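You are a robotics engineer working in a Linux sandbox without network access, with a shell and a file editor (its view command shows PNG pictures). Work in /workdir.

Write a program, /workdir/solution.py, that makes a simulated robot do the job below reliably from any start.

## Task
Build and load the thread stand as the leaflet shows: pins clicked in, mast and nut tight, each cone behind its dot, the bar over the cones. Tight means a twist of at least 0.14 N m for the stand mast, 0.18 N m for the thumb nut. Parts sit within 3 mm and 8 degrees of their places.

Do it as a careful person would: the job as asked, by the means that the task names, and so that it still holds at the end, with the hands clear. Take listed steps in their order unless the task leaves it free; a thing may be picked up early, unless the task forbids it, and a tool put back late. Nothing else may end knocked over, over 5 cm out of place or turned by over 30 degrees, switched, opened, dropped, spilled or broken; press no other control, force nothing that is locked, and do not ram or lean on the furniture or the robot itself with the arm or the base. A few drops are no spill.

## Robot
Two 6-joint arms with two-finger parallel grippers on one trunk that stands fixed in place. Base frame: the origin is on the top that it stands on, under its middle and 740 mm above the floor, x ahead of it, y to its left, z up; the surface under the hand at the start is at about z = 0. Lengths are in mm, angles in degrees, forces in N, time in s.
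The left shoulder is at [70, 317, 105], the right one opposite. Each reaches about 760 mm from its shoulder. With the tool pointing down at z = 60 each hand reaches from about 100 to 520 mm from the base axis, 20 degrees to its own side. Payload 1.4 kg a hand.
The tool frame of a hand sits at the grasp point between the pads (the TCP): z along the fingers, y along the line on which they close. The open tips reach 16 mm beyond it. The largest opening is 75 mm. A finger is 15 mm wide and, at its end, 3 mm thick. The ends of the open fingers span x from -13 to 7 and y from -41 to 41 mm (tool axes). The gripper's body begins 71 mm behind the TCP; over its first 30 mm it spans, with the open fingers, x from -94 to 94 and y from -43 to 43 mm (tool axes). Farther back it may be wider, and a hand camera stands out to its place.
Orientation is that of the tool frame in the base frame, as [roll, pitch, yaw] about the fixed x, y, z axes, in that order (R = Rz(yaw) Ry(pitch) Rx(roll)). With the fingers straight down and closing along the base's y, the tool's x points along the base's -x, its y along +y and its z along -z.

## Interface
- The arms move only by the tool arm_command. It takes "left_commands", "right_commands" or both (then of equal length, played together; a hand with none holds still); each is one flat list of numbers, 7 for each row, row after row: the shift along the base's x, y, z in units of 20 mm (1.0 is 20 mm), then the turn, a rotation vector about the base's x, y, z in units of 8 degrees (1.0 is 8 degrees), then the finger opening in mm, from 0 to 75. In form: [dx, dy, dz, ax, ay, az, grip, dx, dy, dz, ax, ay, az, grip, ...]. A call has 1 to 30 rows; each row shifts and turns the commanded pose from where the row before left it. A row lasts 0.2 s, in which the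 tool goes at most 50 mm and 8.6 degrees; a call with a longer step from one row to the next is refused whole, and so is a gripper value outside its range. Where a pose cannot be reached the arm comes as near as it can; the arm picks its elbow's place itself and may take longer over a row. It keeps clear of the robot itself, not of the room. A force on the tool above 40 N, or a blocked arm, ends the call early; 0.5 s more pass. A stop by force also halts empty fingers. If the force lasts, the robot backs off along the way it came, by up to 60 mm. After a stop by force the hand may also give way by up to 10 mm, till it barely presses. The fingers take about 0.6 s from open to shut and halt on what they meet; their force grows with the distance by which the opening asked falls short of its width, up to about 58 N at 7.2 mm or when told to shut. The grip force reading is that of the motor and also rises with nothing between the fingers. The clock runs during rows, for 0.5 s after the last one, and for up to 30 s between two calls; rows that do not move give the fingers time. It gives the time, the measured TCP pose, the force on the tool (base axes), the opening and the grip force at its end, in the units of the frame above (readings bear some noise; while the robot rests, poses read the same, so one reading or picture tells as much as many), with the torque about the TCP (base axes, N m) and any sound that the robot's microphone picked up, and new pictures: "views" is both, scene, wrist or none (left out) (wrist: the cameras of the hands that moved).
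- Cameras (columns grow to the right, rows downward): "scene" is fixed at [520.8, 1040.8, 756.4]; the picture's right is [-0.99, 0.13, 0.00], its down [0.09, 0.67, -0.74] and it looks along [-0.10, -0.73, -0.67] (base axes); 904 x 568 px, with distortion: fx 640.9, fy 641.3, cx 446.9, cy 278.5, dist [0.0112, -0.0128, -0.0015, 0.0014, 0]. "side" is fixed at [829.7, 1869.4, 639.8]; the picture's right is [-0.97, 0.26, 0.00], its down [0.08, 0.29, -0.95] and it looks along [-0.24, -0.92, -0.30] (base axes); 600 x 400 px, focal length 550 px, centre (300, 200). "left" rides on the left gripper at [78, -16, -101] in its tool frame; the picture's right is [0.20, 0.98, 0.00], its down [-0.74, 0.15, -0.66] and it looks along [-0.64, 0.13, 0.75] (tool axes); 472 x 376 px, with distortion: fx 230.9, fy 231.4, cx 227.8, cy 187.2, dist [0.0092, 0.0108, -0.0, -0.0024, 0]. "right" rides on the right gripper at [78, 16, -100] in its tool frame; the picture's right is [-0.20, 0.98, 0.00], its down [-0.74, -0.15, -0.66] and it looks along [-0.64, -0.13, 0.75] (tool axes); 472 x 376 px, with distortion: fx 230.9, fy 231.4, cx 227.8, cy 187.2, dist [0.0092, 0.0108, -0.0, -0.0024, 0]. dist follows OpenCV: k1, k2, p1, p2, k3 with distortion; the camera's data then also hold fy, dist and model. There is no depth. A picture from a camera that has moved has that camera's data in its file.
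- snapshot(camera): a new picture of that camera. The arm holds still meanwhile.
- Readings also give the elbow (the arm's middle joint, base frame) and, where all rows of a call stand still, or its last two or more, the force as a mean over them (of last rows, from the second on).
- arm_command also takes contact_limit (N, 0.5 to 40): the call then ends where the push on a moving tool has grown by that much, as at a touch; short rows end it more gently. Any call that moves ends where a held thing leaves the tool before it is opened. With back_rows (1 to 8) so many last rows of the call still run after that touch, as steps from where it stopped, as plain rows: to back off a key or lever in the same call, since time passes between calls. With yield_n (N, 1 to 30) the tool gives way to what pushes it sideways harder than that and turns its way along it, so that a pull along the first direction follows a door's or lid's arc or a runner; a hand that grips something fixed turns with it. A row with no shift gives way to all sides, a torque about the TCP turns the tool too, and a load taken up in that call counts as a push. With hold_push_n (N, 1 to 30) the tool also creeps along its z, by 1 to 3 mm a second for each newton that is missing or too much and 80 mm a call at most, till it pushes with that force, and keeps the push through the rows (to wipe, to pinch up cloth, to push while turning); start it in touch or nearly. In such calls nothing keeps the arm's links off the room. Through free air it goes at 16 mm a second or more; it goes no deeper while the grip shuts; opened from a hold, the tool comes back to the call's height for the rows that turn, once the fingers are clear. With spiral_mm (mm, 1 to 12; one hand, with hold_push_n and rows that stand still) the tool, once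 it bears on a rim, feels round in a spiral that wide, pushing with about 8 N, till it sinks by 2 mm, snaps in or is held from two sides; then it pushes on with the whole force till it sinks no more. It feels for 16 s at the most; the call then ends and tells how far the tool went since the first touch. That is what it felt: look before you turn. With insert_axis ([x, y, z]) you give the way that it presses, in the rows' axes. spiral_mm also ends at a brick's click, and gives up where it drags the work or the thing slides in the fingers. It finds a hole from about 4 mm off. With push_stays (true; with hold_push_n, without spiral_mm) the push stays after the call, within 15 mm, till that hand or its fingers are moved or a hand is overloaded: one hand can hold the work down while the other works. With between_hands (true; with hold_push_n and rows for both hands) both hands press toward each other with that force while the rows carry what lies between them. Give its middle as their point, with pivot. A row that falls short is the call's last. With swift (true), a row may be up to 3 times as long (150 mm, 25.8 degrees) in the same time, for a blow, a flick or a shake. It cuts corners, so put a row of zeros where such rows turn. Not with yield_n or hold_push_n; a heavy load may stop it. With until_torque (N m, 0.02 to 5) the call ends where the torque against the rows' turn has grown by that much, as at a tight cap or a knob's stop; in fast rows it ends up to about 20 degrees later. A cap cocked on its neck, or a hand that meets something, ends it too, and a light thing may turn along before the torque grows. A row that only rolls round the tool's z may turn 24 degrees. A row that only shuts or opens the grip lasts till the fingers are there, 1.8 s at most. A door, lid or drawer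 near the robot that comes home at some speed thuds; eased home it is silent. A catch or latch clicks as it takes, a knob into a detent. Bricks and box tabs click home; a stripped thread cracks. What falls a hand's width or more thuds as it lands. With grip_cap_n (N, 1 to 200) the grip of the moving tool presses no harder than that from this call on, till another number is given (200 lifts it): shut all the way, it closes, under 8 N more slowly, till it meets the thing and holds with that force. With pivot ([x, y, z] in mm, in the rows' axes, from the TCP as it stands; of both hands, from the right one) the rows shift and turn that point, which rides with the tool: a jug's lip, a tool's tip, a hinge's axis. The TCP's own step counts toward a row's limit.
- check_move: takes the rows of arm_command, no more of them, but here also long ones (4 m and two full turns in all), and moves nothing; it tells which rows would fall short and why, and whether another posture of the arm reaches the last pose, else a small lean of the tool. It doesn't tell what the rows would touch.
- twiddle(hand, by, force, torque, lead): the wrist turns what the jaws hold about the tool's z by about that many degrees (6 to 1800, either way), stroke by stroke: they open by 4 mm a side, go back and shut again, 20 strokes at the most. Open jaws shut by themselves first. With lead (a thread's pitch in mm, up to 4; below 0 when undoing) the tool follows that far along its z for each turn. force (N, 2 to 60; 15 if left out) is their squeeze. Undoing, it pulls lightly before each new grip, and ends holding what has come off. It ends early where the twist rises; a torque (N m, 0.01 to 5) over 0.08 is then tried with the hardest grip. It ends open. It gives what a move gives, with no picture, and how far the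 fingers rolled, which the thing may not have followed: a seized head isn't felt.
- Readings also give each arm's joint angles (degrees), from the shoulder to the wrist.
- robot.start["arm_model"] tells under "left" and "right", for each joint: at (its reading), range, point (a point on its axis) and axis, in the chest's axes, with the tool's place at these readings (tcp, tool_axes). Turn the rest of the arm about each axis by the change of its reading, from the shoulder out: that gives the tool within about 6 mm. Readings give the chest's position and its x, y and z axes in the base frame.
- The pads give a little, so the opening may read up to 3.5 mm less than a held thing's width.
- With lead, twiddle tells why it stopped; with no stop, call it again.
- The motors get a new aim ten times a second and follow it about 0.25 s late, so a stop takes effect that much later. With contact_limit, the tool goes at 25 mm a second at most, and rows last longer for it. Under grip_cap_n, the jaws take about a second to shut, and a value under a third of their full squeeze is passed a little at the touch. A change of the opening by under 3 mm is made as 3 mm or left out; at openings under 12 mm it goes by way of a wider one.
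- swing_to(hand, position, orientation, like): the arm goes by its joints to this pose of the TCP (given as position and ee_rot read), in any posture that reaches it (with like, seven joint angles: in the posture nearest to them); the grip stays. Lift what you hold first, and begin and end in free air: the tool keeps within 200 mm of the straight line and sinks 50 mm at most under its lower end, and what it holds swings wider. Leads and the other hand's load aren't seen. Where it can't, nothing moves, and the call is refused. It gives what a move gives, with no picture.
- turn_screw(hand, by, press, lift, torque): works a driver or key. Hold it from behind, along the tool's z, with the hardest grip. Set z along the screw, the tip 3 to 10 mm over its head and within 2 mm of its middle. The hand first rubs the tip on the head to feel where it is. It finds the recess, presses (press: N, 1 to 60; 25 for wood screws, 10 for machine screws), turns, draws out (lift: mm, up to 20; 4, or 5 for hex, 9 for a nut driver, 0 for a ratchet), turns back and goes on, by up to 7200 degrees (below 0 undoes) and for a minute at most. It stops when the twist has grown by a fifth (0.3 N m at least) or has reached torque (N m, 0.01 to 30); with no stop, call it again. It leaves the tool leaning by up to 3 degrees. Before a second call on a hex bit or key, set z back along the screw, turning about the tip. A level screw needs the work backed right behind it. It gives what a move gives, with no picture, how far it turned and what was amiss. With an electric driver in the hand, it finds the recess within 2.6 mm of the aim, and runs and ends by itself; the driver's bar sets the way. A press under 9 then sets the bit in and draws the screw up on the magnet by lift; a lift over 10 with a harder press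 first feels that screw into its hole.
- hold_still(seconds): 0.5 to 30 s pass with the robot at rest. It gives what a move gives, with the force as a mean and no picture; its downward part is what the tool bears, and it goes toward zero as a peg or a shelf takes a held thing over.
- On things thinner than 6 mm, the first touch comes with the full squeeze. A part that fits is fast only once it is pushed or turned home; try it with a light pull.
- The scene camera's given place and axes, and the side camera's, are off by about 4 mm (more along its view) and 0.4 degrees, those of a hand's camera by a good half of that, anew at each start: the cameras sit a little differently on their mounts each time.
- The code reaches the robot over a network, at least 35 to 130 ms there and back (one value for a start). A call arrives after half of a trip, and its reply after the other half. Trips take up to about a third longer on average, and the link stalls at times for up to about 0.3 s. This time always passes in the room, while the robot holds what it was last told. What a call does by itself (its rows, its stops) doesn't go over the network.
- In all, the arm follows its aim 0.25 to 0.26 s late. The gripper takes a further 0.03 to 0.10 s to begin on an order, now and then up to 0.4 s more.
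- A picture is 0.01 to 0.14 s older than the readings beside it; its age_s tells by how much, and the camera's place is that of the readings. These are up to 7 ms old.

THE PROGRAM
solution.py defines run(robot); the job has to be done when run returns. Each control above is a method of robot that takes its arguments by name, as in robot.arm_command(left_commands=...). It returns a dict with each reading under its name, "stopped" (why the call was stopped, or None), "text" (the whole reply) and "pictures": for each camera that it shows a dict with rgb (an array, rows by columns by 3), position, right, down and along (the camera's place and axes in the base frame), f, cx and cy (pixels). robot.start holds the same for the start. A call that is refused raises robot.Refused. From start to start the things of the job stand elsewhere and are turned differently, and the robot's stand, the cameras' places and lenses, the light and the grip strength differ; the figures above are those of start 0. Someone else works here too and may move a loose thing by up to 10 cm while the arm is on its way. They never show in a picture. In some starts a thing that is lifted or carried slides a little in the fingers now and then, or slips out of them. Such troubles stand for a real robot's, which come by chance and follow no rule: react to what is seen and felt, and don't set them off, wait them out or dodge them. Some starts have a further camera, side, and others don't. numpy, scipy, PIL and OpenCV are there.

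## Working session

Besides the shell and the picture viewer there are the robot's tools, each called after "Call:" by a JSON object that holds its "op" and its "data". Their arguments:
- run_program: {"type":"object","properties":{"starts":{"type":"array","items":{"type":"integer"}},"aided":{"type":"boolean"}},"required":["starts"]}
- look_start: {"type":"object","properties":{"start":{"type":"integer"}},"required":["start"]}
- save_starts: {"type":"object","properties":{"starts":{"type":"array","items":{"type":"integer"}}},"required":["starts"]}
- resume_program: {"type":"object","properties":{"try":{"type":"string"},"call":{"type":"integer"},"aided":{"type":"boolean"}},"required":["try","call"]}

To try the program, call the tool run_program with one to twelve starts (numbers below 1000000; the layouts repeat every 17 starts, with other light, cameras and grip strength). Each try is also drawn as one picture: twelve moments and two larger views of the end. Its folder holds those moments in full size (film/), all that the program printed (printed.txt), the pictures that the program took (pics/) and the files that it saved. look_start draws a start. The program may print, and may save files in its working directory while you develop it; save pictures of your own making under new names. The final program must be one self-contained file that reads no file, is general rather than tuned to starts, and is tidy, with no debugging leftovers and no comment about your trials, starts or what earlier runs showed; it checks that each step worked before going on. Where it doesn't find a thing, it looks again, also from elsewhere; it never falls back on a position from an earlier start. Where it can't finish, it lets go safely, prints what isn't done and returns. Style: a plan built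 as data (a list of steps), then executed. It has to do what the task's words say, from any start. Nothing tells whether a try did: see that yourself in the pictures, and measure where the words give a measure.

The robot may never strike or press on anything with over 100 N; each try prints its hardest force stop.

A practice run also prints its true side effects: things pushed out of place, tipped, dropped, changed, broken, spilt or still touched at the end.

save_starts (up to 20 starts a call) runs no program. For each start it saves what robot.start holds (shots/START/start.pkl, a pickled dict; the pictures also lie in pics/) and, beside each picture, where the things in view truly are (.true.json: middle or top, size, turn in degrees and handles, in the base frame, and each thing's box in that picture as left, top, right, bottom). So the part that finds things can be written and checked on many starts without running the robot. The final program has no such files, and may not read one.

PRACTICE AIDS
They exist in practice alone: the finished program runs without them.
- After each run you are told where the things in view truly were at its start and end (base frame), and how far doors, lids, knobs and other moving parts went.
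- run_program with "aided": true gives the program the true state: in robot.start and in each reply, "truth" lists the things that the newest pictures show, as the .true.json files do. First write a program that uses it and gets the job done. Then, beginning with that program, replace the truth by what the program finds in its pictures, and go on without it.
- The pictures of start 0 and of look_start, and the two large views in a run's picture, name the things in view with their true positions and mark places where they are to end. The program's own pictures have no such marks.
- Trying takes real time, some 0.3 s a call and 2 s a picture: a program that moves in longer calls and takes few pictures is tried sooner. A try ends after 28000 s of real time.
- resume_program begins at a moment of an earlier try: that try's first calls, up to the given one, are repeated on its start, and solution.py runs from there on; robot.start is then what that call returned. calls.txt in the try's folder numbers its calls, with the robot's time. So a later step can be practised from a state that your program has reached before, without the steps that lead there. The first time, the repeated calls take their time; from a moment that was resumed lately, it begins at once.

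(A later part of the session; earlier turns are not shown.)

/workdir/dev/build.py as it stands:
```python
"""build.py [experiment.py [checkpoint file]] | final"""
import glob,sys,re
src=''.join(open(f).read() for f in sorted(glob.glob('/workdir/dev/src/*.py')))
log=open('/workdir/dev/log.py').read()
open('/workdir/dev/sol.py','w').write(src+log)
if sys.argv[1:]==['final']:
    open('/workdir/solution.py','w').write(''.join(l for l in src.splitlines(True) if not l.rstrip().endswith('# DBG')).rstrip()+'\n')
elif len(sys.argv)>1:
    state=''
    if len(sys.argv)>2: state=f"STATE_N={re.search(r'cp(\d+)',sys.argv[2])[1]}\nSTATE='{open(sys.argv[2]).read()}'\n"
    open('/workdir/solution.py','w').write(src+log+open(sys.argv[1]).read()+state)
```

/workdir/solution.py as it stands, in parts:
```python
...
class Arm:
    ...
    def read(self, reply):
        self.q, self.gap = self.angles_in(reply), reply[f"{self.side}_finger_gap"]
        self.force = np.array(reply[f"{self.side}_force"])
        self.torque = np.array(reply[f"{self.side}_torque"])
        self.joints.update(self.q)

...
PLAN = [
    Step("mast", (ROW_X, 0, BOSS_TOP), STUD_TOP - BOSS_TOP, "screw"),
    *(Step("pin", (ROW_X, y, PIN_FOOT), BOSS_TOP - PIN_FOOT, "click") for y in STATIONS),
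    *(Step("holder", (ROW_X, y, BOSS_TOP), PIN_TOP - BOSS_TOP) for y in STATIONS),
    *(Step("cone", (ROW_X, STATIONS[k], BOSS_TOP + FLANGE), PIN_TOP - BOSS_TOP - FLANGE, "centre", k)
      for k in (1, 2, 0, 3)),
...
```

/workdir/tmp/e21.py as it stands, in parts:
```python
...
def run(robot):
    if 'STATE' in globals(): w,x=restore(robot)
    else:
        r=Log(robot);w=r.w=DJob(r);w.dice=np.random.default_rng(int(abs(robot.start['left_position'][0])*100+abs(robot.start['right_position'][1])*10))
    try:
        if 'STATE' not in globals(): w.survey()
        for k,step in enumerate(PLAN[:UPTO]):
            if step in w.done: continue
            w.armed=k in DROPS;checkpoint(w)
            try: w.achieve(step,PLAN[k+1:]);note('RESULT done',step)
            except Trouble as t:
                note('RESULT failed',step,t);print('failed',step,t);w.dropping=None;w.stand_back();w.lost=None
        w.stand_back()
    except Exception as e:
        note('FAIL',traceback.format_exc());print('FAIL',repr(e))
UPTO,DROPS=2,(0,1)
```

```bash
cd /workdir && export OMP_NUM_THREADS=1 && python3 - <<'EOF'
s=open('tmp/e21.py').read()
s=s.replace("            if step in w.done: continue\n","            if step in w.done or any(PLAN[j] not in w.done for j in NEEDS.get(k,())): continue\n")
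s=s.replace("UPTO,DROPS=2,(0,1)","UPTO,DROPS,NEEDS=16,(0,4,8,9,11,13,14,15),{8:[4],12:[8],13:[0],14:[13]}")
open('tmp/e21.py','w').write(s)
EOF
python3 dev/build.py tmp/e21.py && python3 dev/lint.py solution.py; cp -r dev/src bak/src_031
```

```text
undefined STATE_N 2664
undefined STATE 2664
```

Call:
{"op": "run_program", "data": {"starts": [0,1,3,5,6,8,9,11,14,15,16,12]}}

```text
start 0: the program ran to its end; ended at 2090 s after 1145 calls; force stops 0; side effects: none; picture: runs/031_start0/film.png
truly, at the start (base frame, mm): cone holder middle [445.0, 404.0, 20.0], turned -130.0 degrees; overlock cone middle [318.0, -1.0, 54.0], turned -139.0 degrees; cone holder middle [398.0, 628.0, 20.0], turned -33.0 degrees; overlock cone middle [222.0, 66.0, 54.0], turned -161.0 degrees; cone holder middle [634.0, 375.0, 20.0], turned -45.0 degrees; overlock cone middle [260.0, -102.0, 54.0], turned -154.0 degrees; cone holder middle [609.0, 518.0, 20.0], turned 154.0 degrees; overlock cone middle [128.0, 20.0, 54.0], turned -123.0 degrees; guide bar middle [126.0, 183.0, 5.0], turned -129.0 degrees; pin cushion middle [752.0, 439.0, 17.0], turned 7.0 degrees; spool pin middle [414.0, 479.0, 51.0], turned -143.0 degrees; spool pin middle [376.0, 450.0, 51.0], turned -143.0 degrees; spool pin middle [338.0, 421.0, 51.0], turned -143.0 degrees; spool pin middle [299.0, 392.0, 51.0], turned -143.0 degrees; stand mast middle [255.0, 358.0, 103.0], turned -143.0 degrees; thumb nut middle [347.0, 316.0, 9.0], turned -27.0 degrees
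truly, at the end (base frame, mm): cone holder middle [411.0, 145.0, 50.0], turned 107.0 degrees; overlock cone middle [546.0, 280.0, 88.0], turned -73.0 degrees; cone holder middle [398.0, 628.0, 20.0], turned -33.0 degrees; overlock cone middle [492.0, 228.0, 88.0], turned -20.0 degrees; cone holder middle [546.0, 280.0, 50.0], turned -51.0 degrees; overlock cone middle [411.0, 146.0, 88.0], turned -141.0 degrees; cone holder middle [493.0, 226.0, 50.0], turned 61.0 degrees; overlock cone middle [128.0, 21.0, 54.0], turned -123.0 degrees; guide bar middle [451.0, 184.0, 200.0], turned 44.0 degrees; pin cushion middle [414.0, 224.0, 33.0], turned -29.0 degrees; spool pin middle [418.0, -272.0, 41.0], turned 42.0 degrees; spool pin middle [410.0, 144.0, 57.0], turned 94.0 degrees; spool pin middle [492.0, 226.0, 57.0], turned -145.0 degrees; spool pin middle [547.0, 281.0, 57.0], turned -169.0 degrees; stand mast middle [451.0, 185.0, 123.0], turned 53.0 degrees; thumb nut middle [451.0, 185.0, 214.0], turned 8.0 degrees
failed the pin at -135 mm along the row the pin is nowhere to be found

start 1: the program ran to its end; ended at 1815 s after 1061 calls; force stops 0; side effects: none; picture: runs/031_start1/film.png
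truly, at the start (base frame, mm): cone holder middle [459.0, 161.0, 20.0], turned -58.0 degrees; overlock cone middle [429.0, -355.0, 54.0], turned -110.0 degrees; cone holder middle [169.0, -30.0, 20.0], turned 58.0 degrees; overlock cone middle [328.0, -342.0, 54.0], turned -10.0 degrees; cone holder middle [642.0, 208.0, 20.0], turned 44.0 degrees; overlock cone middle [526.0, -469.0, 54.0], turned -69.0 degrees; cone holder middle [149.0, 177.0, 20.0], turned -143.0 degrees; overlock cone middle [329.0, -438.0, 54.0], turned -106.0 degrees; guide bar middle [187.0, -247.0, 5.0], turned -92.0 degrees; pin cushion middle [201.0, 67.0, 17.0], turned 5.0 degrees; spool pin middle [308.0, 161.0, 51.0], turned -98.0 degrees; spool pin middle [301.0, 113.0, 51.0], turned -98.0 degrees; spool pin middle [295.0, 66.0, 51.0], turned -98.0 degrees; spool pin middle [289.0, 18.0, 51.0], turned -98.0 degrees; stand mast middle [281.0, -37.0, 103.0], turned -98.0 degrees; thumb nut middle [282.0, -126.0, 9.0], turned -72.0 degrees
truly, at the end (base frame, mm): cone holder middle [438.0, 35.0, 50.0], turned -79.0 degrees; overlock cone middle [438.0, 35.0, 88.0], turned -29.0 degrees; cone holder middle [169.0, -30.0, 20.0], turned 58.0 degrees; overlock cone middle [438.0, -42.0, 88.0], turned 57.0 degrees; cone holder middle [439.0, -42.0, 50.0], turned -18.0 degrees; overlock cone middle [437.0, -159.0, 88.0], turned 29.0 degrees; cone holder middle [438.0, -158.0, 50.0], turned 170.0 degrees; overlock cone middle [329.0, -438.0, 54.0], turned -106.0 degrees; guide bar middle [438.0, -100.0, 200.0], turned -15.0 degrees; pin cushion middle [384.0, -101.0, 33.0], turned -158.0 degrees; spool pin middle [438.0, -158.0, 57.0], turned -73.0 degrees; spool pin middle [405.0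, 8.0, 22.0], turned 34.0 degrees; spool pin middle [438.0, -42.0, 57.0], turned -101.0 degrees; stand mast middle [438.0, -100.0, 123.0], turned 168.0 degrees; thumb nut middle [438.0, -100.0, 214.0], turned 60.0 degrees; pin block middle [294.0, 61.0, 13.0], turned -98.0 degrees
failed the pin at -135 mm along the row no arm can bring the pin to its place

start 3: the program ran to its end; ended at 1674 s after 1032 calls; force stops 0; side effects: none; picture: runs/031_start3/film.png
truly, at the start (base frame, mm): cone holder middle [305.0, 410.0, 20.0], turned 8.0 degrees; overlock cone middle [466.0, -304.0, 54.0], turned -100.0 degrees; cone holder middle [290.0, 301.0, 20.0], turned 11.0 degrees; overlock cone middle [357.0, -273.0, 54.0], turned -92.0 degrees; cone holder middle [477.0, 321.0, 20.0], turned -105.0 degrees; overlock cone middle [515.0, -409.0, 54.0], turned -90.0 degrees; cone holder middle [486.0, 204.0, 20.0], turned 158.0 degrees; overlock cone middle [403.0, -417.0, 54.0], turned 41.0 degrees; guide bar middle [231.0, -255.0, 5.0], turned -100.0 degrees; pin cushion middle [310.0, 201.0, 17.0], turned 125.0 degrees; spool pin middle [230.0, 197.0, 51.0], turned -93.0 degrees; spool pin middle [227.0, 150.0, 51.0], turned -93.0 degrees; spool pin middle [224.0, 102.0, 51.0], turned -93.0 degrees; spool pin middle [221.0, 54.0, 51.0], turned -93.0 degrees; stand mast middle [218.0, -2.0, 103.0], turned -93.0 degrees; thumb nut middle [305.0, -99.0, 9.0], turned -102.0 degrees
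truly, at the end (base frame, mm): cone holder middle [438.0, 85.0, 50.0], turned -54.0 degrees; overlock cone middle [438.0, 85.0, 88.0], turned -37.0 degrees; cone holder middle [438.0, -108.0, 50.0], turned -47.0 degrees; overlock cone middle [438.0, 7.0, 88.0], turned 40.0 degrees; cone holder middle [253.0, -189.0, 19.0], turned 57.0 degrees; overlock cone middle [438.0, -109.0, 88.0], turned 0.0 degrees; cone holder middle [438.0, 8.0, 50.0], turned 98.0 degrees; overlock cone middle [404.0, -417.0, 54.0], turned 40.0 degrees; guide bar middle [439.0, -50.0, 200.0], turned -90.0 degrees; pin cushion middle [384.0, -50.0, 33.0], turned 51.0 degrees; spool pin middle [438.0, -108.0, 57.0], turned -94.0 degrees; spool pin middle [438.0, 8.0, 57.0], turned -91.0 degrees; spool pin middle [438.0, -185.0, 57.0], turned 116.0 degrees; spool pin middle [438.0, 85.0, 57.0], turned -70.0 degrees; stand mast middle [438.0, -50.0, 123.0], turned -175.0 degrees; thumb nut middle [193.0, -299.0, 14.0], turned 47.0 degrees
failed the holder at -135 mm along the row no arm can bring the holder to its place
failed the nut at 0 mm along the row the right hand does not get to its place

start 5: the program ran to its end; ended at 2653 s after 1579 calls; force stops 0; side effects: none; picture: runs/031_start5/film.png
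truly, at the start (base frame, mm): cone holder middle [169.0, -78.0, 20.0], turned 17.0 degrees; overlock cone middle [569.0, -320.0, 54.0], turned -79.0 degrees; cone holder middle [218.0, 361.0, 20.0], turned 58.0 degrees; overlock cone middle [388.0, -347.0, 54.0], turned -101.0 degrees; cone holder middle [422.0, 201.0, 20.0], turned 60.0 degrees; overlock cone middle [460.0, -487.0, 54.0], turned -125.0 degrees; cone holder middle [371.0, 302.0, 20.0], turned 164.0 degrees; overlock cone middle [339.0, -455.0, 54.0], turned -106.0 degrees; guide bar middle [233.0, -324.0, 5.0], turned -85.0 degrees; pin cushion middle [206.0, 103.0, 17.0], turned -180.0 degrees; spool pin middle [295.0, 196.0, 51.0], turned -96.0 degrees; spool pin middle [290.0, 149.0, 51.0], turned -96.0 degrees; spool pin middle [285.0, 101.0, 51.0], turned -96.0 degrees; spool pin middle [279.0, 53.0, 51.0], turned -96.0 degrees; stand mast middle [273.0, -3.0, 103.0], turned -96.0 degrees; thumb nut middle [265.0, -98.0, 9.0], turned -80.0 degrees
truly, at the end (base frame, mm): cone holder middle [438.0, -235.0, 50.0], turned -22.0 degrees; overlock cone middle [521.0, -64.0, 31.0], turned -46.0 degrees; cone holder middle [437.0, 35.0, 50.0], turned -23.0 degrees; overlock cone middle [436.0, -43.0, 88.0], turned -79.0 degrees; cone holder middle [438.0, -158.0, 50.0], turned 59.0 degrees; overlock cone middle [438.0, -158.0, 88.0], turned -15.0 degrees; cone holder middle [437.0, -42.0, 50.0], turned 87.0 degrees; overlock cone middle [438.0, -236.0, 88.0], turned -73.0 degrees; guide bar middle [439.0, -101.0, 200.0], turned 88.0 degrees; pin cushion middle [381.0, -103.0, 33.0], turned 88.0 degrees; spool pin middle [438.0, 35.0, 57.0], turned -114.0 degrees; spool pin middle [438.0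, -42.0, 57.0], turned -100.0 degrees; spool pin middle [438.0, -158.0, 57.0], turned 150.0 degrees; stand mast middle [438.0, -100.0, 123.0], turned -85.0 degrees; thumb nut middle [438.0, -100.0, 214.0], turned 143.0 degrees; pin block middle [283.0, 96.0, 13.0], turned -96.0 degrees
failed the cone at 135 mm along the row no arm can bring the cone to its place
failed the cushion at 0 mm along the row the cushion did not find its way in

start 6: the program ran to its end; ended at 1917 s after 1151 calls; force stops 0; side effects: none; picture: runs/031_start6/film.png
truly, at the start (base frame, mm): cone holder middle [419.0, 292.0, 20.0], turned -39.0 degrees; overlock cone middle [546.0, -251.0, 54.0], turned -72.0 degrees; cone holder middle [451.0, 402.0, 20.0], turned -113.0 degrees; overlock cone middle [344.0, -224.0, 54.0], turned -101.0 degrees; cone holder middle [518.0, 318.0, 20.0], turned 176.0 degrees; overlock cone middle [581.0, -357.0, 54.0], turned 34.0 degrees; cone holder middle [318.0, 442.0, 20.0], turned -102.0 degrees; overlock cone middle [396.0, -378.0, 54.0], turned 159.0 degrees; guide bar middle [257.0, -223.0, 5.0], turned -88.0 degrees; pin cushion middle [236.0, 309.0, 17.0], turned -133.0 degrees; spool pin middle [149.0, 165.0, 51.0], turned -80.0 degrees; spool pin middle [157.0, 118.0, 51.0], turned -80.0 degrees; spool pin middle [166.0, 71.0, 51.0], turned -80.0 degrees; spool pin middle [175.0, 23.0, 51.0], turned -80.0 degrees; stand mast middle [185.0, -32.0, 103.0], turned -80.0 degrees; thumb nut middle [315.0, -97.0, 9.0], turned 172.0 degrees
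truly, at the end (base frame, mm): cone holder middle [438.0, 58.0, 50.0], turned -109.0 degrees; overlock cone middle [440.0, 135.0, 88.0], turned 155.0 degrees; cone holder middle [438.0, -58.0, 50.0], turned -165.0 degrees; overlock cone middle [542.0, -67.0, 24.0], turned -9.0 degrees; cone holder middle [439.0, 135.0, 50.0], turned 163.0 degrees; overlock cone middle [437.0, -59.0, 88.0], turned 114.0 degrees; cone holder middle [318.0, 442.0, 20.0], turned -102.0 degrees; overlock cone middle [396.0, -378.0, 54.0], turned 159.0 degrees; guide bar middle [438.0, 1.0, 200.0], turned -90.0 degrees; pin cushion middle [383.0, 0.0, 33.0], turned -118.0 degrees; spool pin middle [438.0, -58.0, 57.0], turned -80.0 degrees; spool pin middle [242.0, -42.0, 6.0], turned -56.0 degrees; spool pin middle [438.0, 135.0, 57.0], turned -30.0 degrees; spool pin middle [438.0, 58.0, 57.0], turned -90.0 degrees; stand mast middle [438.0, 0.0, 123.0], turned -88.0 degrees; thumb nut middle [435.0, -103.0, 25.0], turned -133.0 degrees
failed the pin at -135 mm along the row the right hand does not get to its place
failed the cone at 58 mm along the row no arm can bring the cone to its place
failed the nut at 0 mm along the row no arm can bring the nut to its place

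start 8: the program ran to its end; ended at 2321 s after 1497 calls; force stops 0; side effects: none; picture: runs/031_start8/film.png
truly, at the start (base frame, mm): cone holder middle [274.0, 147.0, 20.0], turned 1.0 degrees; overlock cone middle [452.0, -244.0, 54.0], turned -85.0 degrees; cone holder middle [413.0, 436.0, 20.0], turned -77.0 degrees; overlock cone middle [345.0, -233.0, 54.0], turned -91.0 degrees; cone holder middle [591.0, 161.0, 20.0], turned -176.0 degrees; overlock cone middle [480.0, -376.0, 54.0], turned -92.0 degrees; cone holder middle [334.0, 328.0, 20.0], turned -54.0 degrees; overlock cone middle [347.0, -360.0, 54.0], turned -67.0 degrees; guide bar middle [252.0, -241.0, 5.0], turned 92.0 degrees; pin cushion middle [440.0, 278.0, 17.0], turned 134.0 degrees; spool pin middle [187.0, 140.0, 51.0], turned -100.0 degrees; spool pin middle [179.0, 93.0, 51.0], turned -100.0 degrees; spool pin middle [171.0, 46.0, 51.0], turned -100.0 degrees; spool pin middle [163.0, -2.0, 51.0], turned -100.0 degrees; stand mast middle [153.0, -57.0, 103.0], turned -100.0 degrees; thumb nut middle [304.0, -27.0, 9.0], turned -80.0 degrees
truly, at the end (base frame, mm): cone holder middle [439.0, -58.0, 50.0], turned 12.0 degrees; overlock cone middle [519.0, 11.0, 57.0], turned -56.0 degrees; cone holder middle [439.0, 58.0, 50.0], turned -170.0 degrees; overlock cone middle [439.0, 59.0, 88.0], turned -115.0 degrees; cone holder middle [591.0, 161.0, 20.0], turned -176.0 degrees; overlock cone middle [440.0, -56.0, 88.0], turned -10.0 degrees; cone holder middle [438.0, 135.0, 50.0], turned -85.0 degrees; overlock cone middle [347.0, -360.0, 54.0], turned -67.0 degrees; guide bar middle [438.0, 0.0, 200.0], turned 90.0 degrees; pin cushion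 middle [384.0, -1.0, 33.0], turned 131.0 degrees; spool pin middle [438.0, -58.0, 57.0], turned -93.0 degrees; spool pin middle [438.0, -135.0, 57.0], turned -10.0 degrees; spool pin middle [438.0, 58.0, 57.0], turned -120.0 degrees; spool pin middle [438.0, 135.0, 57.0], turned -49.0 degrees; stand mast middle [438.0, 0.0, 123.0], turned -72.0 degrees; thumb nut middle [438.0, 0.0, 214.0], turned 78.0 degrees
failed the pin at -135 mm along the row the pin did not click
failed the cone at 135 mm along the row no arm can bring the cone to its place

start 9: the program ran to its end; ended at 1891 s after 1128 calls; force stops 0; side effects: none; picture: runs/031_start9/film.png
truly, at the start (base frame, mm): cone holder middle [170.0, -14.0, 20.0], turned 32.0 degrees; overlock cone middle [440.0, -399.0, 54.0], turned -106.0 degrees; cone holder middle [503.0, 288.0, 20.0], turned 1.0 degrees; overlock cone middle [346.0, -378.0, 54.0], turned 100.0 degrees; cone holder middle [547.0, 112.0, 20.0], turned 16.0 degrees; overlock cone middle [537.0, -492.0, 54.0], turned -104.0 degrees; cone holder middle [453.0, 207.0, 20.0], turned -122.0 degrees; overlock cone middle [352.0, -527.0, 54.0], turned -128.0 degrees; guide bar middle [259.0, -350.0, 5.0], turned -89.0 degrees; pin cushion middle [378.0, 78.0, 17.0], turned -32.0 degrees; spool pin middle [268.0, 106.0, 51.0], turned -84.0 degrees; spool pin middle [274.0, 58.0, 51.0], turned -84.0 degrees; spool pin middle [279.0, 10.0, 51.0], turned -84.0 degrees; spool pin middle [285.0, -37.0, 51.0], turned -84.0 degrees; stand mast middle [291.0, -93.0, 103.0], turned -84.0 degrees; thumb nut middle [277.0, -159.0, 9.0], turned -115.0 degrees
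truly, at the end (base frame, mm): cone holder middle [323.0, -135.0, 19.0], turned -112.0 degrees; overlock cone middle [438.0, -16.0, 88.0], turned -46.0 degrees; cone holder middle [438.0, -15.0, 50.0], turned -39.0 degrees; overlock cone middle [439.0, -93.0, 88.0], turned 148.0 degrees; cone holder middle [438.0, -92.0, 50.0], turned -32.0 degrees; overlock cone middle [438.0, -207.0, 88.0], turned -14.0 degrees; cone holder middle [438.0, -208.0, 50.0], turned -101.0 degrees; overlock cone middle [354.0, -525.0, 54.0], turned -121.0 degrees; guide bar middle [438.0, -150.0, 200.0], turned 90.0 degrees; pin cushion middle [384.0, -149.0, 33.0], turned -64.0 degrees; spool pin middle [438.0, -285.0, 57.0], turned -74.0 degrees; spool pin middle [438.0, -92.0, 57.0], turned -100.0 degrees; spool pin middle [438.0, -208.0, 57.0], turned 169.0 degrees; spool pin middle [438.0, -15.0, 57.0], turned -69.0 degrees; stand mast middle [438.0, -150.0, 123.0], turned -116.0 degrees; thumb nut middle [338.0, 222.0, 14.0], turned -26.0 degrees
failed the holder at -135 mm along the row no arm can bring the holder to its place
failed the nut at 0 mm along the row the left hand does not get to its place

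start 11: the program ran to its end; ended at 1872 s after 1163 calls; force stops 2, the hardest at 50 N; side effects: none; picture: runs/031_start11/film.png
truly, at the start (base frame, mm): cone holder middle [139.0, -9.0, 20.0], turned -107.0 degrees; overlock cone middle [459.0, -437.0, 54.0], turned -81.0 degrees; cone holder middle [415.0, 279.0, 20.0], turned -31.0 degrees; overlock cone middle [373.0, -445.0, 54.0], turned -91.0 degrees; cone holder middle [450.0, 74.0, 20.0], turned -97.0 degrees; overlock cone middle [577.0, -529.0, 54.0], turned -122.0 degrees; cone holder middle [171.0, 178.0, 20.0], turned -169.0 degrees; overlock cone middle [365.0, -528.0, 54.0], turned -58.0 degrees; guide bar middle [276.0, -410.0, 5.0], turned -95.0 degrees; pin cushion middle [430.0, 164.0, 17.0], turned -172.0 degrees; spool pin middle [272.0, 93.0, 51.0], turned -80.0 degrees; spool pin middle [280.0, 45.0, 51.0], turned -80.0 degrees; spool pin middle [289.0, -2.0, 51.0], turned -80.0 degrees; spool pin middle [297.0, -49.0, 51.0], turned -80.0 degrees; stand mast middle [307.0, -104.0, 103.0], turned -80.0 degrees; thumb nut middle [311.0, -179.0, 9.0], turned -120.0 degrees
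truly, at the end (base frame, mm): cone holder middle [438.0, -258.0, 50.0], turned 135.0 degrees; overlock cone middle [438.0, -65.0, 88.0], turned -57.0 degrees; cone holder middle [438.0, -65.0, 50.0], turned -80.0 degrees; overlock cone middle [438.0, -142.0, 88.0], turned 29.0 degrees; cone holder middle [450.0, 74.0, 20.0], turned -97.0 degrees; overlock cone middle [438.0, -258.0, 88.0], turned -77.0 degrees; cone holder middle [438.0, -142.0, 50.0], turned 171.0 degrees; overlock cone middle [365.0, -528.0, 54.0], turned -58.0 degrees; guide bar middle [438.0, -201.0, 200.0], turned 90.0 degrees; pin cushion middle [384.0, -200.0, 33.0], turned -82.0 degrees; spool pin middle [438.0, -335.0, 57.0], turned -146.0 degrees; spool pin middle [438.0, -142.0, 57.0], turned -106.0 degrees; spool pin middle [438.0, -258.0, 57.0], turned -173.0 degrees; spool pin middle [438.0, -65.0, 57.0], turned -79.0 degrees; stand mast middle [438.0, -200.0, 123.0], turned -123.0 degrees; thumb nut middle [140.0, -273.0, 9.0], turned -55.0 degrees
failed the pin at -135 mm along the row the pin did not click
failed the nut at 0 mm along the row no arm can bring the nut to its place

start 14: the program ran to its end; ended at 1501 s after 930 calls; force stops 1, the hardest at 84 N; side effects: none; picture: runs/031_start14/film.png
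truly, at the start (base frame, mm): cone holder middle [197.0, -9.0, 20.0], turned -150.0 degrees; overlock cone middle [464.0, -462.0, 54.0], turned -102.0 degrees; cone holder middle [125.0, 165.0, 20.0], turned 40.0 degrees; overlock cone middle [368.0, -452.0, 54.0], turned 109.0 degrees; cone holder middle [437.0, 69.0, 20.0], turned 134.0 degrees; overlock cone middle [438.0, -565.0, 54.0], turned -86.0 degrees; cone holder middle [609.0, 137.0, 20.0], turned 179.0 degrees; overlock cone middle [349.0, -549.0, 54.0], turned -107.0 degrees; guide bar middle [205.0, -416.0, 5.0], turned -83.0 degrees; pin cushion middle [303.0, 217.0, 17.0], turned 23.0 degrees; spool pin middle [310.0, 104.0, 51.0], turned -91.0 degrees; spool pin middle [309.0, 56.0, 51.0], turned -91.0 degrees; spool pin middle [309.0, 8.0, 51.0], turned -91.0 degrees; spool pin middle [308.0, -40.0, 51.0], turned -91.0 degrees; stand mast middle [307.0, -96.0, 103.0], turned -91.0 degrees; thumb nut middle [303.0, -249.0, 9.0], turned -70.0 degrees
truly, at the end (base frame, mm): cone holder middle [439.0, -142.0, 50.0], turned -165.0 degrees; overlock cone middle [438.0, -65.0, 88.0], turned 20.0 degrees; cone holder middle [438.0, -257.0, 50.0], turned 9.0 degrees; overlock cone middle [440.0, -143.0, 88.0], turned 179.0 degrees; cone holder middle [439.0, -335.0, 50.0], turned 114.0 degrees; overlock cone middle [438.0, -258.0, 88.0], turned -95.0 degrees; cone holder middle [439.0, -65.0, 50.0], turned 159.0 degrees; overlock cone middle [438.0, -335.0, 88.0], turned -86.0 degrees; guide bar middle [403.0, -294.0, 21.0], turned -4.0 degrees; pin cushion middle [384.0, -201.0, 33.0], turned -2.0 degrees; spool pin middle [438.0, -335.0, 57.0], turned -147.0 degrees; spool pin middle [438.0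, -142.0, 57.0], turned -101.0 degrees; spool pin middle [438.0, -65.0, 57.0], turned -130.0 degrees; spool pin middle [438.0, -258.0, 57.0], turned 169.0 degrees; stand mast middle [438.0, -200.0, 123.0], turned 125.0 degrees; thumb nut middle [257.0, -312.0, 14.0], turned -30.0 degrees
failed the bar at 0 mm along the row there is no clear way for the right arm

start 15: the program ran to its end; ended at 1793 s after 1149 calls; force stops 0; side effects: none; picture: runs/031_start15/film.png
truly, at the start (base frame, mm): cone holder middle [150.0, 243.0, 20.0], turned -81.0 degrees; overlock cone middle [447.0, -361.0, 54.0], turned -78.0 degrees; cone holder middle [166.0, -31.0, 20.0], turned 171.0 degrees; overlock cone middle [340.0, -352.0, 54.0], turned -113.0 degrees; cone holder middle [394.0, 182.0, 20.0], turned -151.0 degrees; overlock cone middle [457.0, -474.0, 54.0], turned -89.0 degrees; cone holder middle [507.0, 165.0, 20.0], turned 39.0 degrees; overlock cone middle [345.0, -461.0, 54.0], turned -75.0 degrees; guide bar middle [211.0, -270.0, 5.0], turned -87.0 degrees; pin cushion middle [161.0, 96.0, 17.0], turned 9.0 degrees; spool pin middle [280.0, 154.0, 51.0], turned -82.0 degrees; spool pin middle [286.0, 106.0, 51.0], turned -82.0 degrees; spool pin middle [293.0, 59.0, 51.0], turned -82.0 degrees; spool pin middle [299.0, 11.0, 51.0], turned -82.0 degrees; stand mast middle [307.0, -44.0, 103.0], turned -82.0 degrees; thumb nut middle [267.0, -218.0, 9.0], turned -114.0 degrees
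truly, at the end (base frame, mm): cone holder middle [190.0, -25.0, 20.0], turned -168.0 degrees; overlock cone middle [438.0, 37.0, 88.0], turned -21.0 degrees; cone holder middle [438.0, -41.0, 50.0], turned 171.0 degrees; overlock cone middle [437.0, -42.0, 88.0], turned 136.0 degrees; cone holder middle [438.0, -158.0, 50.0], turned -130.0 degrees; overlock cone middle [439.0, -158.0, 88.0], turned 11.0 degrees; cone holder middle [438.0, 36.0, 50.0], turned 30.0 degrees; overlock cone middle [345.0, -461.0, 54.0], turned -75.0 degrees; guide bar middle [438.0, -99.0, 200.0], turned -90.0 degrees; pin cushion middle [384.0, -100.0, 33.0], turned -22.0 degrees; spool pin middle [438.0, 36.0, 57.0], turned -100.0 degrees; spool pin middle [437.0, -234.0, 57.0], turned 3.0 degrees; spool pin middle [438.0, -41.0, 57.0], turned -100.0 degrees; spool pin middle [438.0, -157.0, 57.0], turned -179.0 degrees; stand mast middle [438.0, -99.0, 123.0], turned -70.0 degrees; thumb nut middle [413.0, -117.0, 27.0], turned 128.0 degrees
failed the pin at -135 mm along the row the pin did not click
failed the nut at 0 mm along the row no arm can bring the nut to its place

start 16: the program ran to its end; ended at 1358 s after 862 calls; force stops 1, the hardest at 83 N; side effects: none; picture: runs/031_start16/film.png
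truly, at the start (base frame, mm): cone holder middle [182.0, -38.0, 20.0], turned 74.0 degrees; overlock cone middle [487.0, -329.0, 54.0], turned -97.0 degrees; cone holder middle [514.0, 216.0, 20.0], turned -62.0 degrees; overlock cone middle [346.0, -339.0, 54.0], turned -95.0 degrees; cone holder middle [429.0, 157.0, 20.0], turned 97.0 degrees; overlock cone middle [497.0, -437.0, 54.0], turned -104.0 degrees; cone holder middle [298.0, 340.0, 20.0], turned 119.0 degrees; overlock cone middle [357.0, -463.0, 54.0], turned 176.0 degrees; guide bar middle [226.0, -300.0, 5.0], turned -69.0 degrees; pin cushion middle [629.0, 287.0, 17.0], turned -122.0 degrees; spool pin middle [263.0, 216.0, 51.0], turned -88.0 degrees; spool pin middle [265.0, 168.0, 51.0], turned -88.0 degrees; spool pin middle [266.0, 120.0, 51.0], turned -88.0 degrees; spool pin middle [268.0, 72.0, 51.0], turned -88.0 degrees; stand mast middle [270.0, 16.0, 103.0], turned -88.0 degrees; thumb nut middle [322.0, -45.0, 9.0], turned -93.0 degrees
truly, at the end (base frame, mm): cone holder middle [439.0, -235.0, 50.0], turned 20.0 degrees; overlock cone middle [439.0, 35.0, 88.0], turned -65.0 degrees; cone holder middle [438.0, -42.0, 50.0], turned -122.0 degrees; overlock cone middle [438.0, -42.0, 88.0], turned -41.0 degrees; cone holder middle [438.0, -157.0, 50.0], turned 114.0 degrees; overlock cone middle [439.0, -156.0, 88.0], turned -16.0 degrees; cone holder middle [438.0, 35.0, 50.0], turned 80.0 degrees; overlock cone middle [439.0, -236.0, 88.0], turned -140.0 degrees; guide bar middle [398.0, -197.0, 21.0], turned 3.0 degrees; pin cushion middle [384.0, -100.0, 33.0], turned -142.0 degrees; spool pin middle [438.0, 35.0, 57.0], turned -100.0 degrees; spool pin middle [438.0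, -235.0, 57.0], turned -131.0 degrees; spool pin middle [438.0, -42.0, 57.0], turned -100.0 degrees; spool pin middle [438.0, -158.0, 57.0], turned 160.0 degrees; stand mast middle [438.0, -100.0, 123.0], turned -89.0 degrees; thumb nut middle [302.0, -33.0, 9.0], turned -122.0 degrees
failed the bar at 0 mm along the row there is no clear way for the right arm

start 12: the program ran to its end; ended at 2361 s after 1343 calls; force stops 0; side effects: none; picture: runs/031_start12/film.png
truly, at the start (base frame, mm): cone holder middle [69.0, 91.0, 20.0], turned 38.0 degrees; overlock cone middle [481.0, -337.0, 54.0], turned -123.0 degrees; cone holder middle [356.0, 317.0, 20.0], turned 63.0 degrees; overlock cone middle [327.0, -326.0, 54.0], turned -97.0 degrees; cone holder middle [437.0, 181.0, 20.0], turned 75.0 degrees; overlock cone middle [467.0, -457.0, 54.0], turned -82.0 degrees; cone holder middle [572.0, 247.0, 20.0], turned -132.0 degrees; overlock cone middle [359.0, -431.0, 54.0], turned 77.0 degrees; guide bar middle [163.0, -243.0, 5.0], turned -85.0 degrees; pin cushion middle [209.0, 233.0, 17.0], turned 67.0 degrees; spool pin middle [294.0, 137.0, 51.0], turned -89.0 degrees; spool pin middle [296.0, 89.0, 51.0], turned -89.0 degrees; spool pin middle [297.0, 41.0, 51.0], turned -89.0 degrees; spool pin middle [298.0, -7.0, 51.0], turned -89.0 degrees; stand mast middle [299.0, -63.0, 103.0], turned -89.0 degrees; stand base middle [420.0, -100.0, 21.0], turned -90.0 degrees
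truly, at the end (base frame, mm): cone holder middle [438.0, -159.0, 50.0], turned -104.0 degrees; overlock cone middle [439.0, 35.0, 88.0], turned -58.0 degrees; cone holder middle [438.0, -42.0, 50.0], turned -7.0 degrees; overlock cone middle [438.0, -42.0, 88.0], turned -15.0 degrees; cone holder middle [438.0, -235.0, 50.0], turned 43.0 degrees; overlock cone middle [438.0, -159.0, 88.0], turned 29.0 degrees; cone holder middle [438.0, 34.0, 50.0], turned -161.0 degrees; overlock cone middle [438.0, -235.0, 88.0], turned 107.0 degrees; guide bar middle [439.0, -101.0, 200.0], turned -89.0 degrees; pin cushion middle [385.0, -99.0, 35.0], turned 170.0 degrees; spool pin middle [438.0, 35.0, 57.0], turned -100.0 degrees; spool pin middle [438.0, -42.0, 57.0], turned -92.0 degrees; stand mast middle [438.0, -100.0, 123.0], turned 52.0 degrees; pin block middle [296.0, 37.0, 13.0], turned -89.0 degrees
failed the nut at 0 mm along the row the nut is nowhere to be found
```

```bash
cd /workdir; ls; ls dev dev/src; wc -l dev/src/*.py; ls runs | tail -30; cat dev/nt.sh dev/tr.sh
```

```text
bak
dev
pics
runs
shots
solution.py
start0
tmp
dev:
base.py
build.py
cam.py
drops.py
dry.py
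ed.py
eng0.py
exp1.py
exp2.py
fake.py
held.py
kin0.py
lint.py
log.py
mont.py
nt.sh
ortho.py
ov.py
platefit.py
plot.py
rp.py
shapefit.py
sol.py
src
tr.sh
tw.py
vt.py

dev/src:
00_head.py
10_kin.py
20_shapes.py
30_belief.py
40_vision.py
45_find.py
50_world.py
60_move.py
65_survey.py
70_grasp.py
80_hands.py
85_fasten.py
90_plan.py
   120 dev/src/00_head.py
   140 dev/src/10_kin.py
   187 dev/src/20_shapes.py
   192 dev/src/30_belief.py
   290 dev/src/40_vision.py
   181 dev/src/45_find.py
   279 dev/src/50_world.py
   299 dev/src/60_move.py
   147 dev/src/65_survey.py
   209 dev/src/70_grasp.py
   195 dev/src/80_hands.py
   136 dev/src/85_fasten.py
   248 dev/src/90_plan.py
  2623 total
029_start2
029_start3
029_start5
029_start6
029_start8
029_start9
030_start0
030_start1
030_start10
030_start12
030_start13
030_start15
030_start16
030_start2
030_start3
030_start4
030_start5
030_start7
031_start0
031_start1
031_start11
031_start12
031_start14
031_start15
031_start16
031_start3
031_start5
031_start6
031_start8
031_start9
#!/bin/bash
# nt.sh RUN START a b [width] [grep -v pattern]
awk -v a=$3 -v b=$4 '{n=substr($1,2)+0} n>=a&&n<=b' /workdir/runs/$1_start$2/notes.txt | grep -v -e "${6:-XXXX}" -e 'stops so far: 1.\]$' | cut -c1-${5:-150}
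#!/bin/bash
# tr.sh RUN [n]: troubles per start
for d in $(ls -d /workdir/runs/$1_start* | sort -V); do echo "== $(basename $d) probes: $(grep ' probe ' $d/notes.txt | awk '{print substr($4,1,3)}' | uniq -c | awk '{printf "%s%s ",$2,$1}') $(grep AUDIT $d/notes.txt | cut -d' ' -f3-)"; grep -e TROUBLE -e FOUND -e SLID -e REPLY -e ANEW -e FAIL -e GIVING $d/notes.txt | grep -v "\['heard: snap'\]" | sed -e 's/approached as far as the arm can: //' -e 's/  REPLY arm_command//' | cut -c1-150 | head -${2:-8}; done
```

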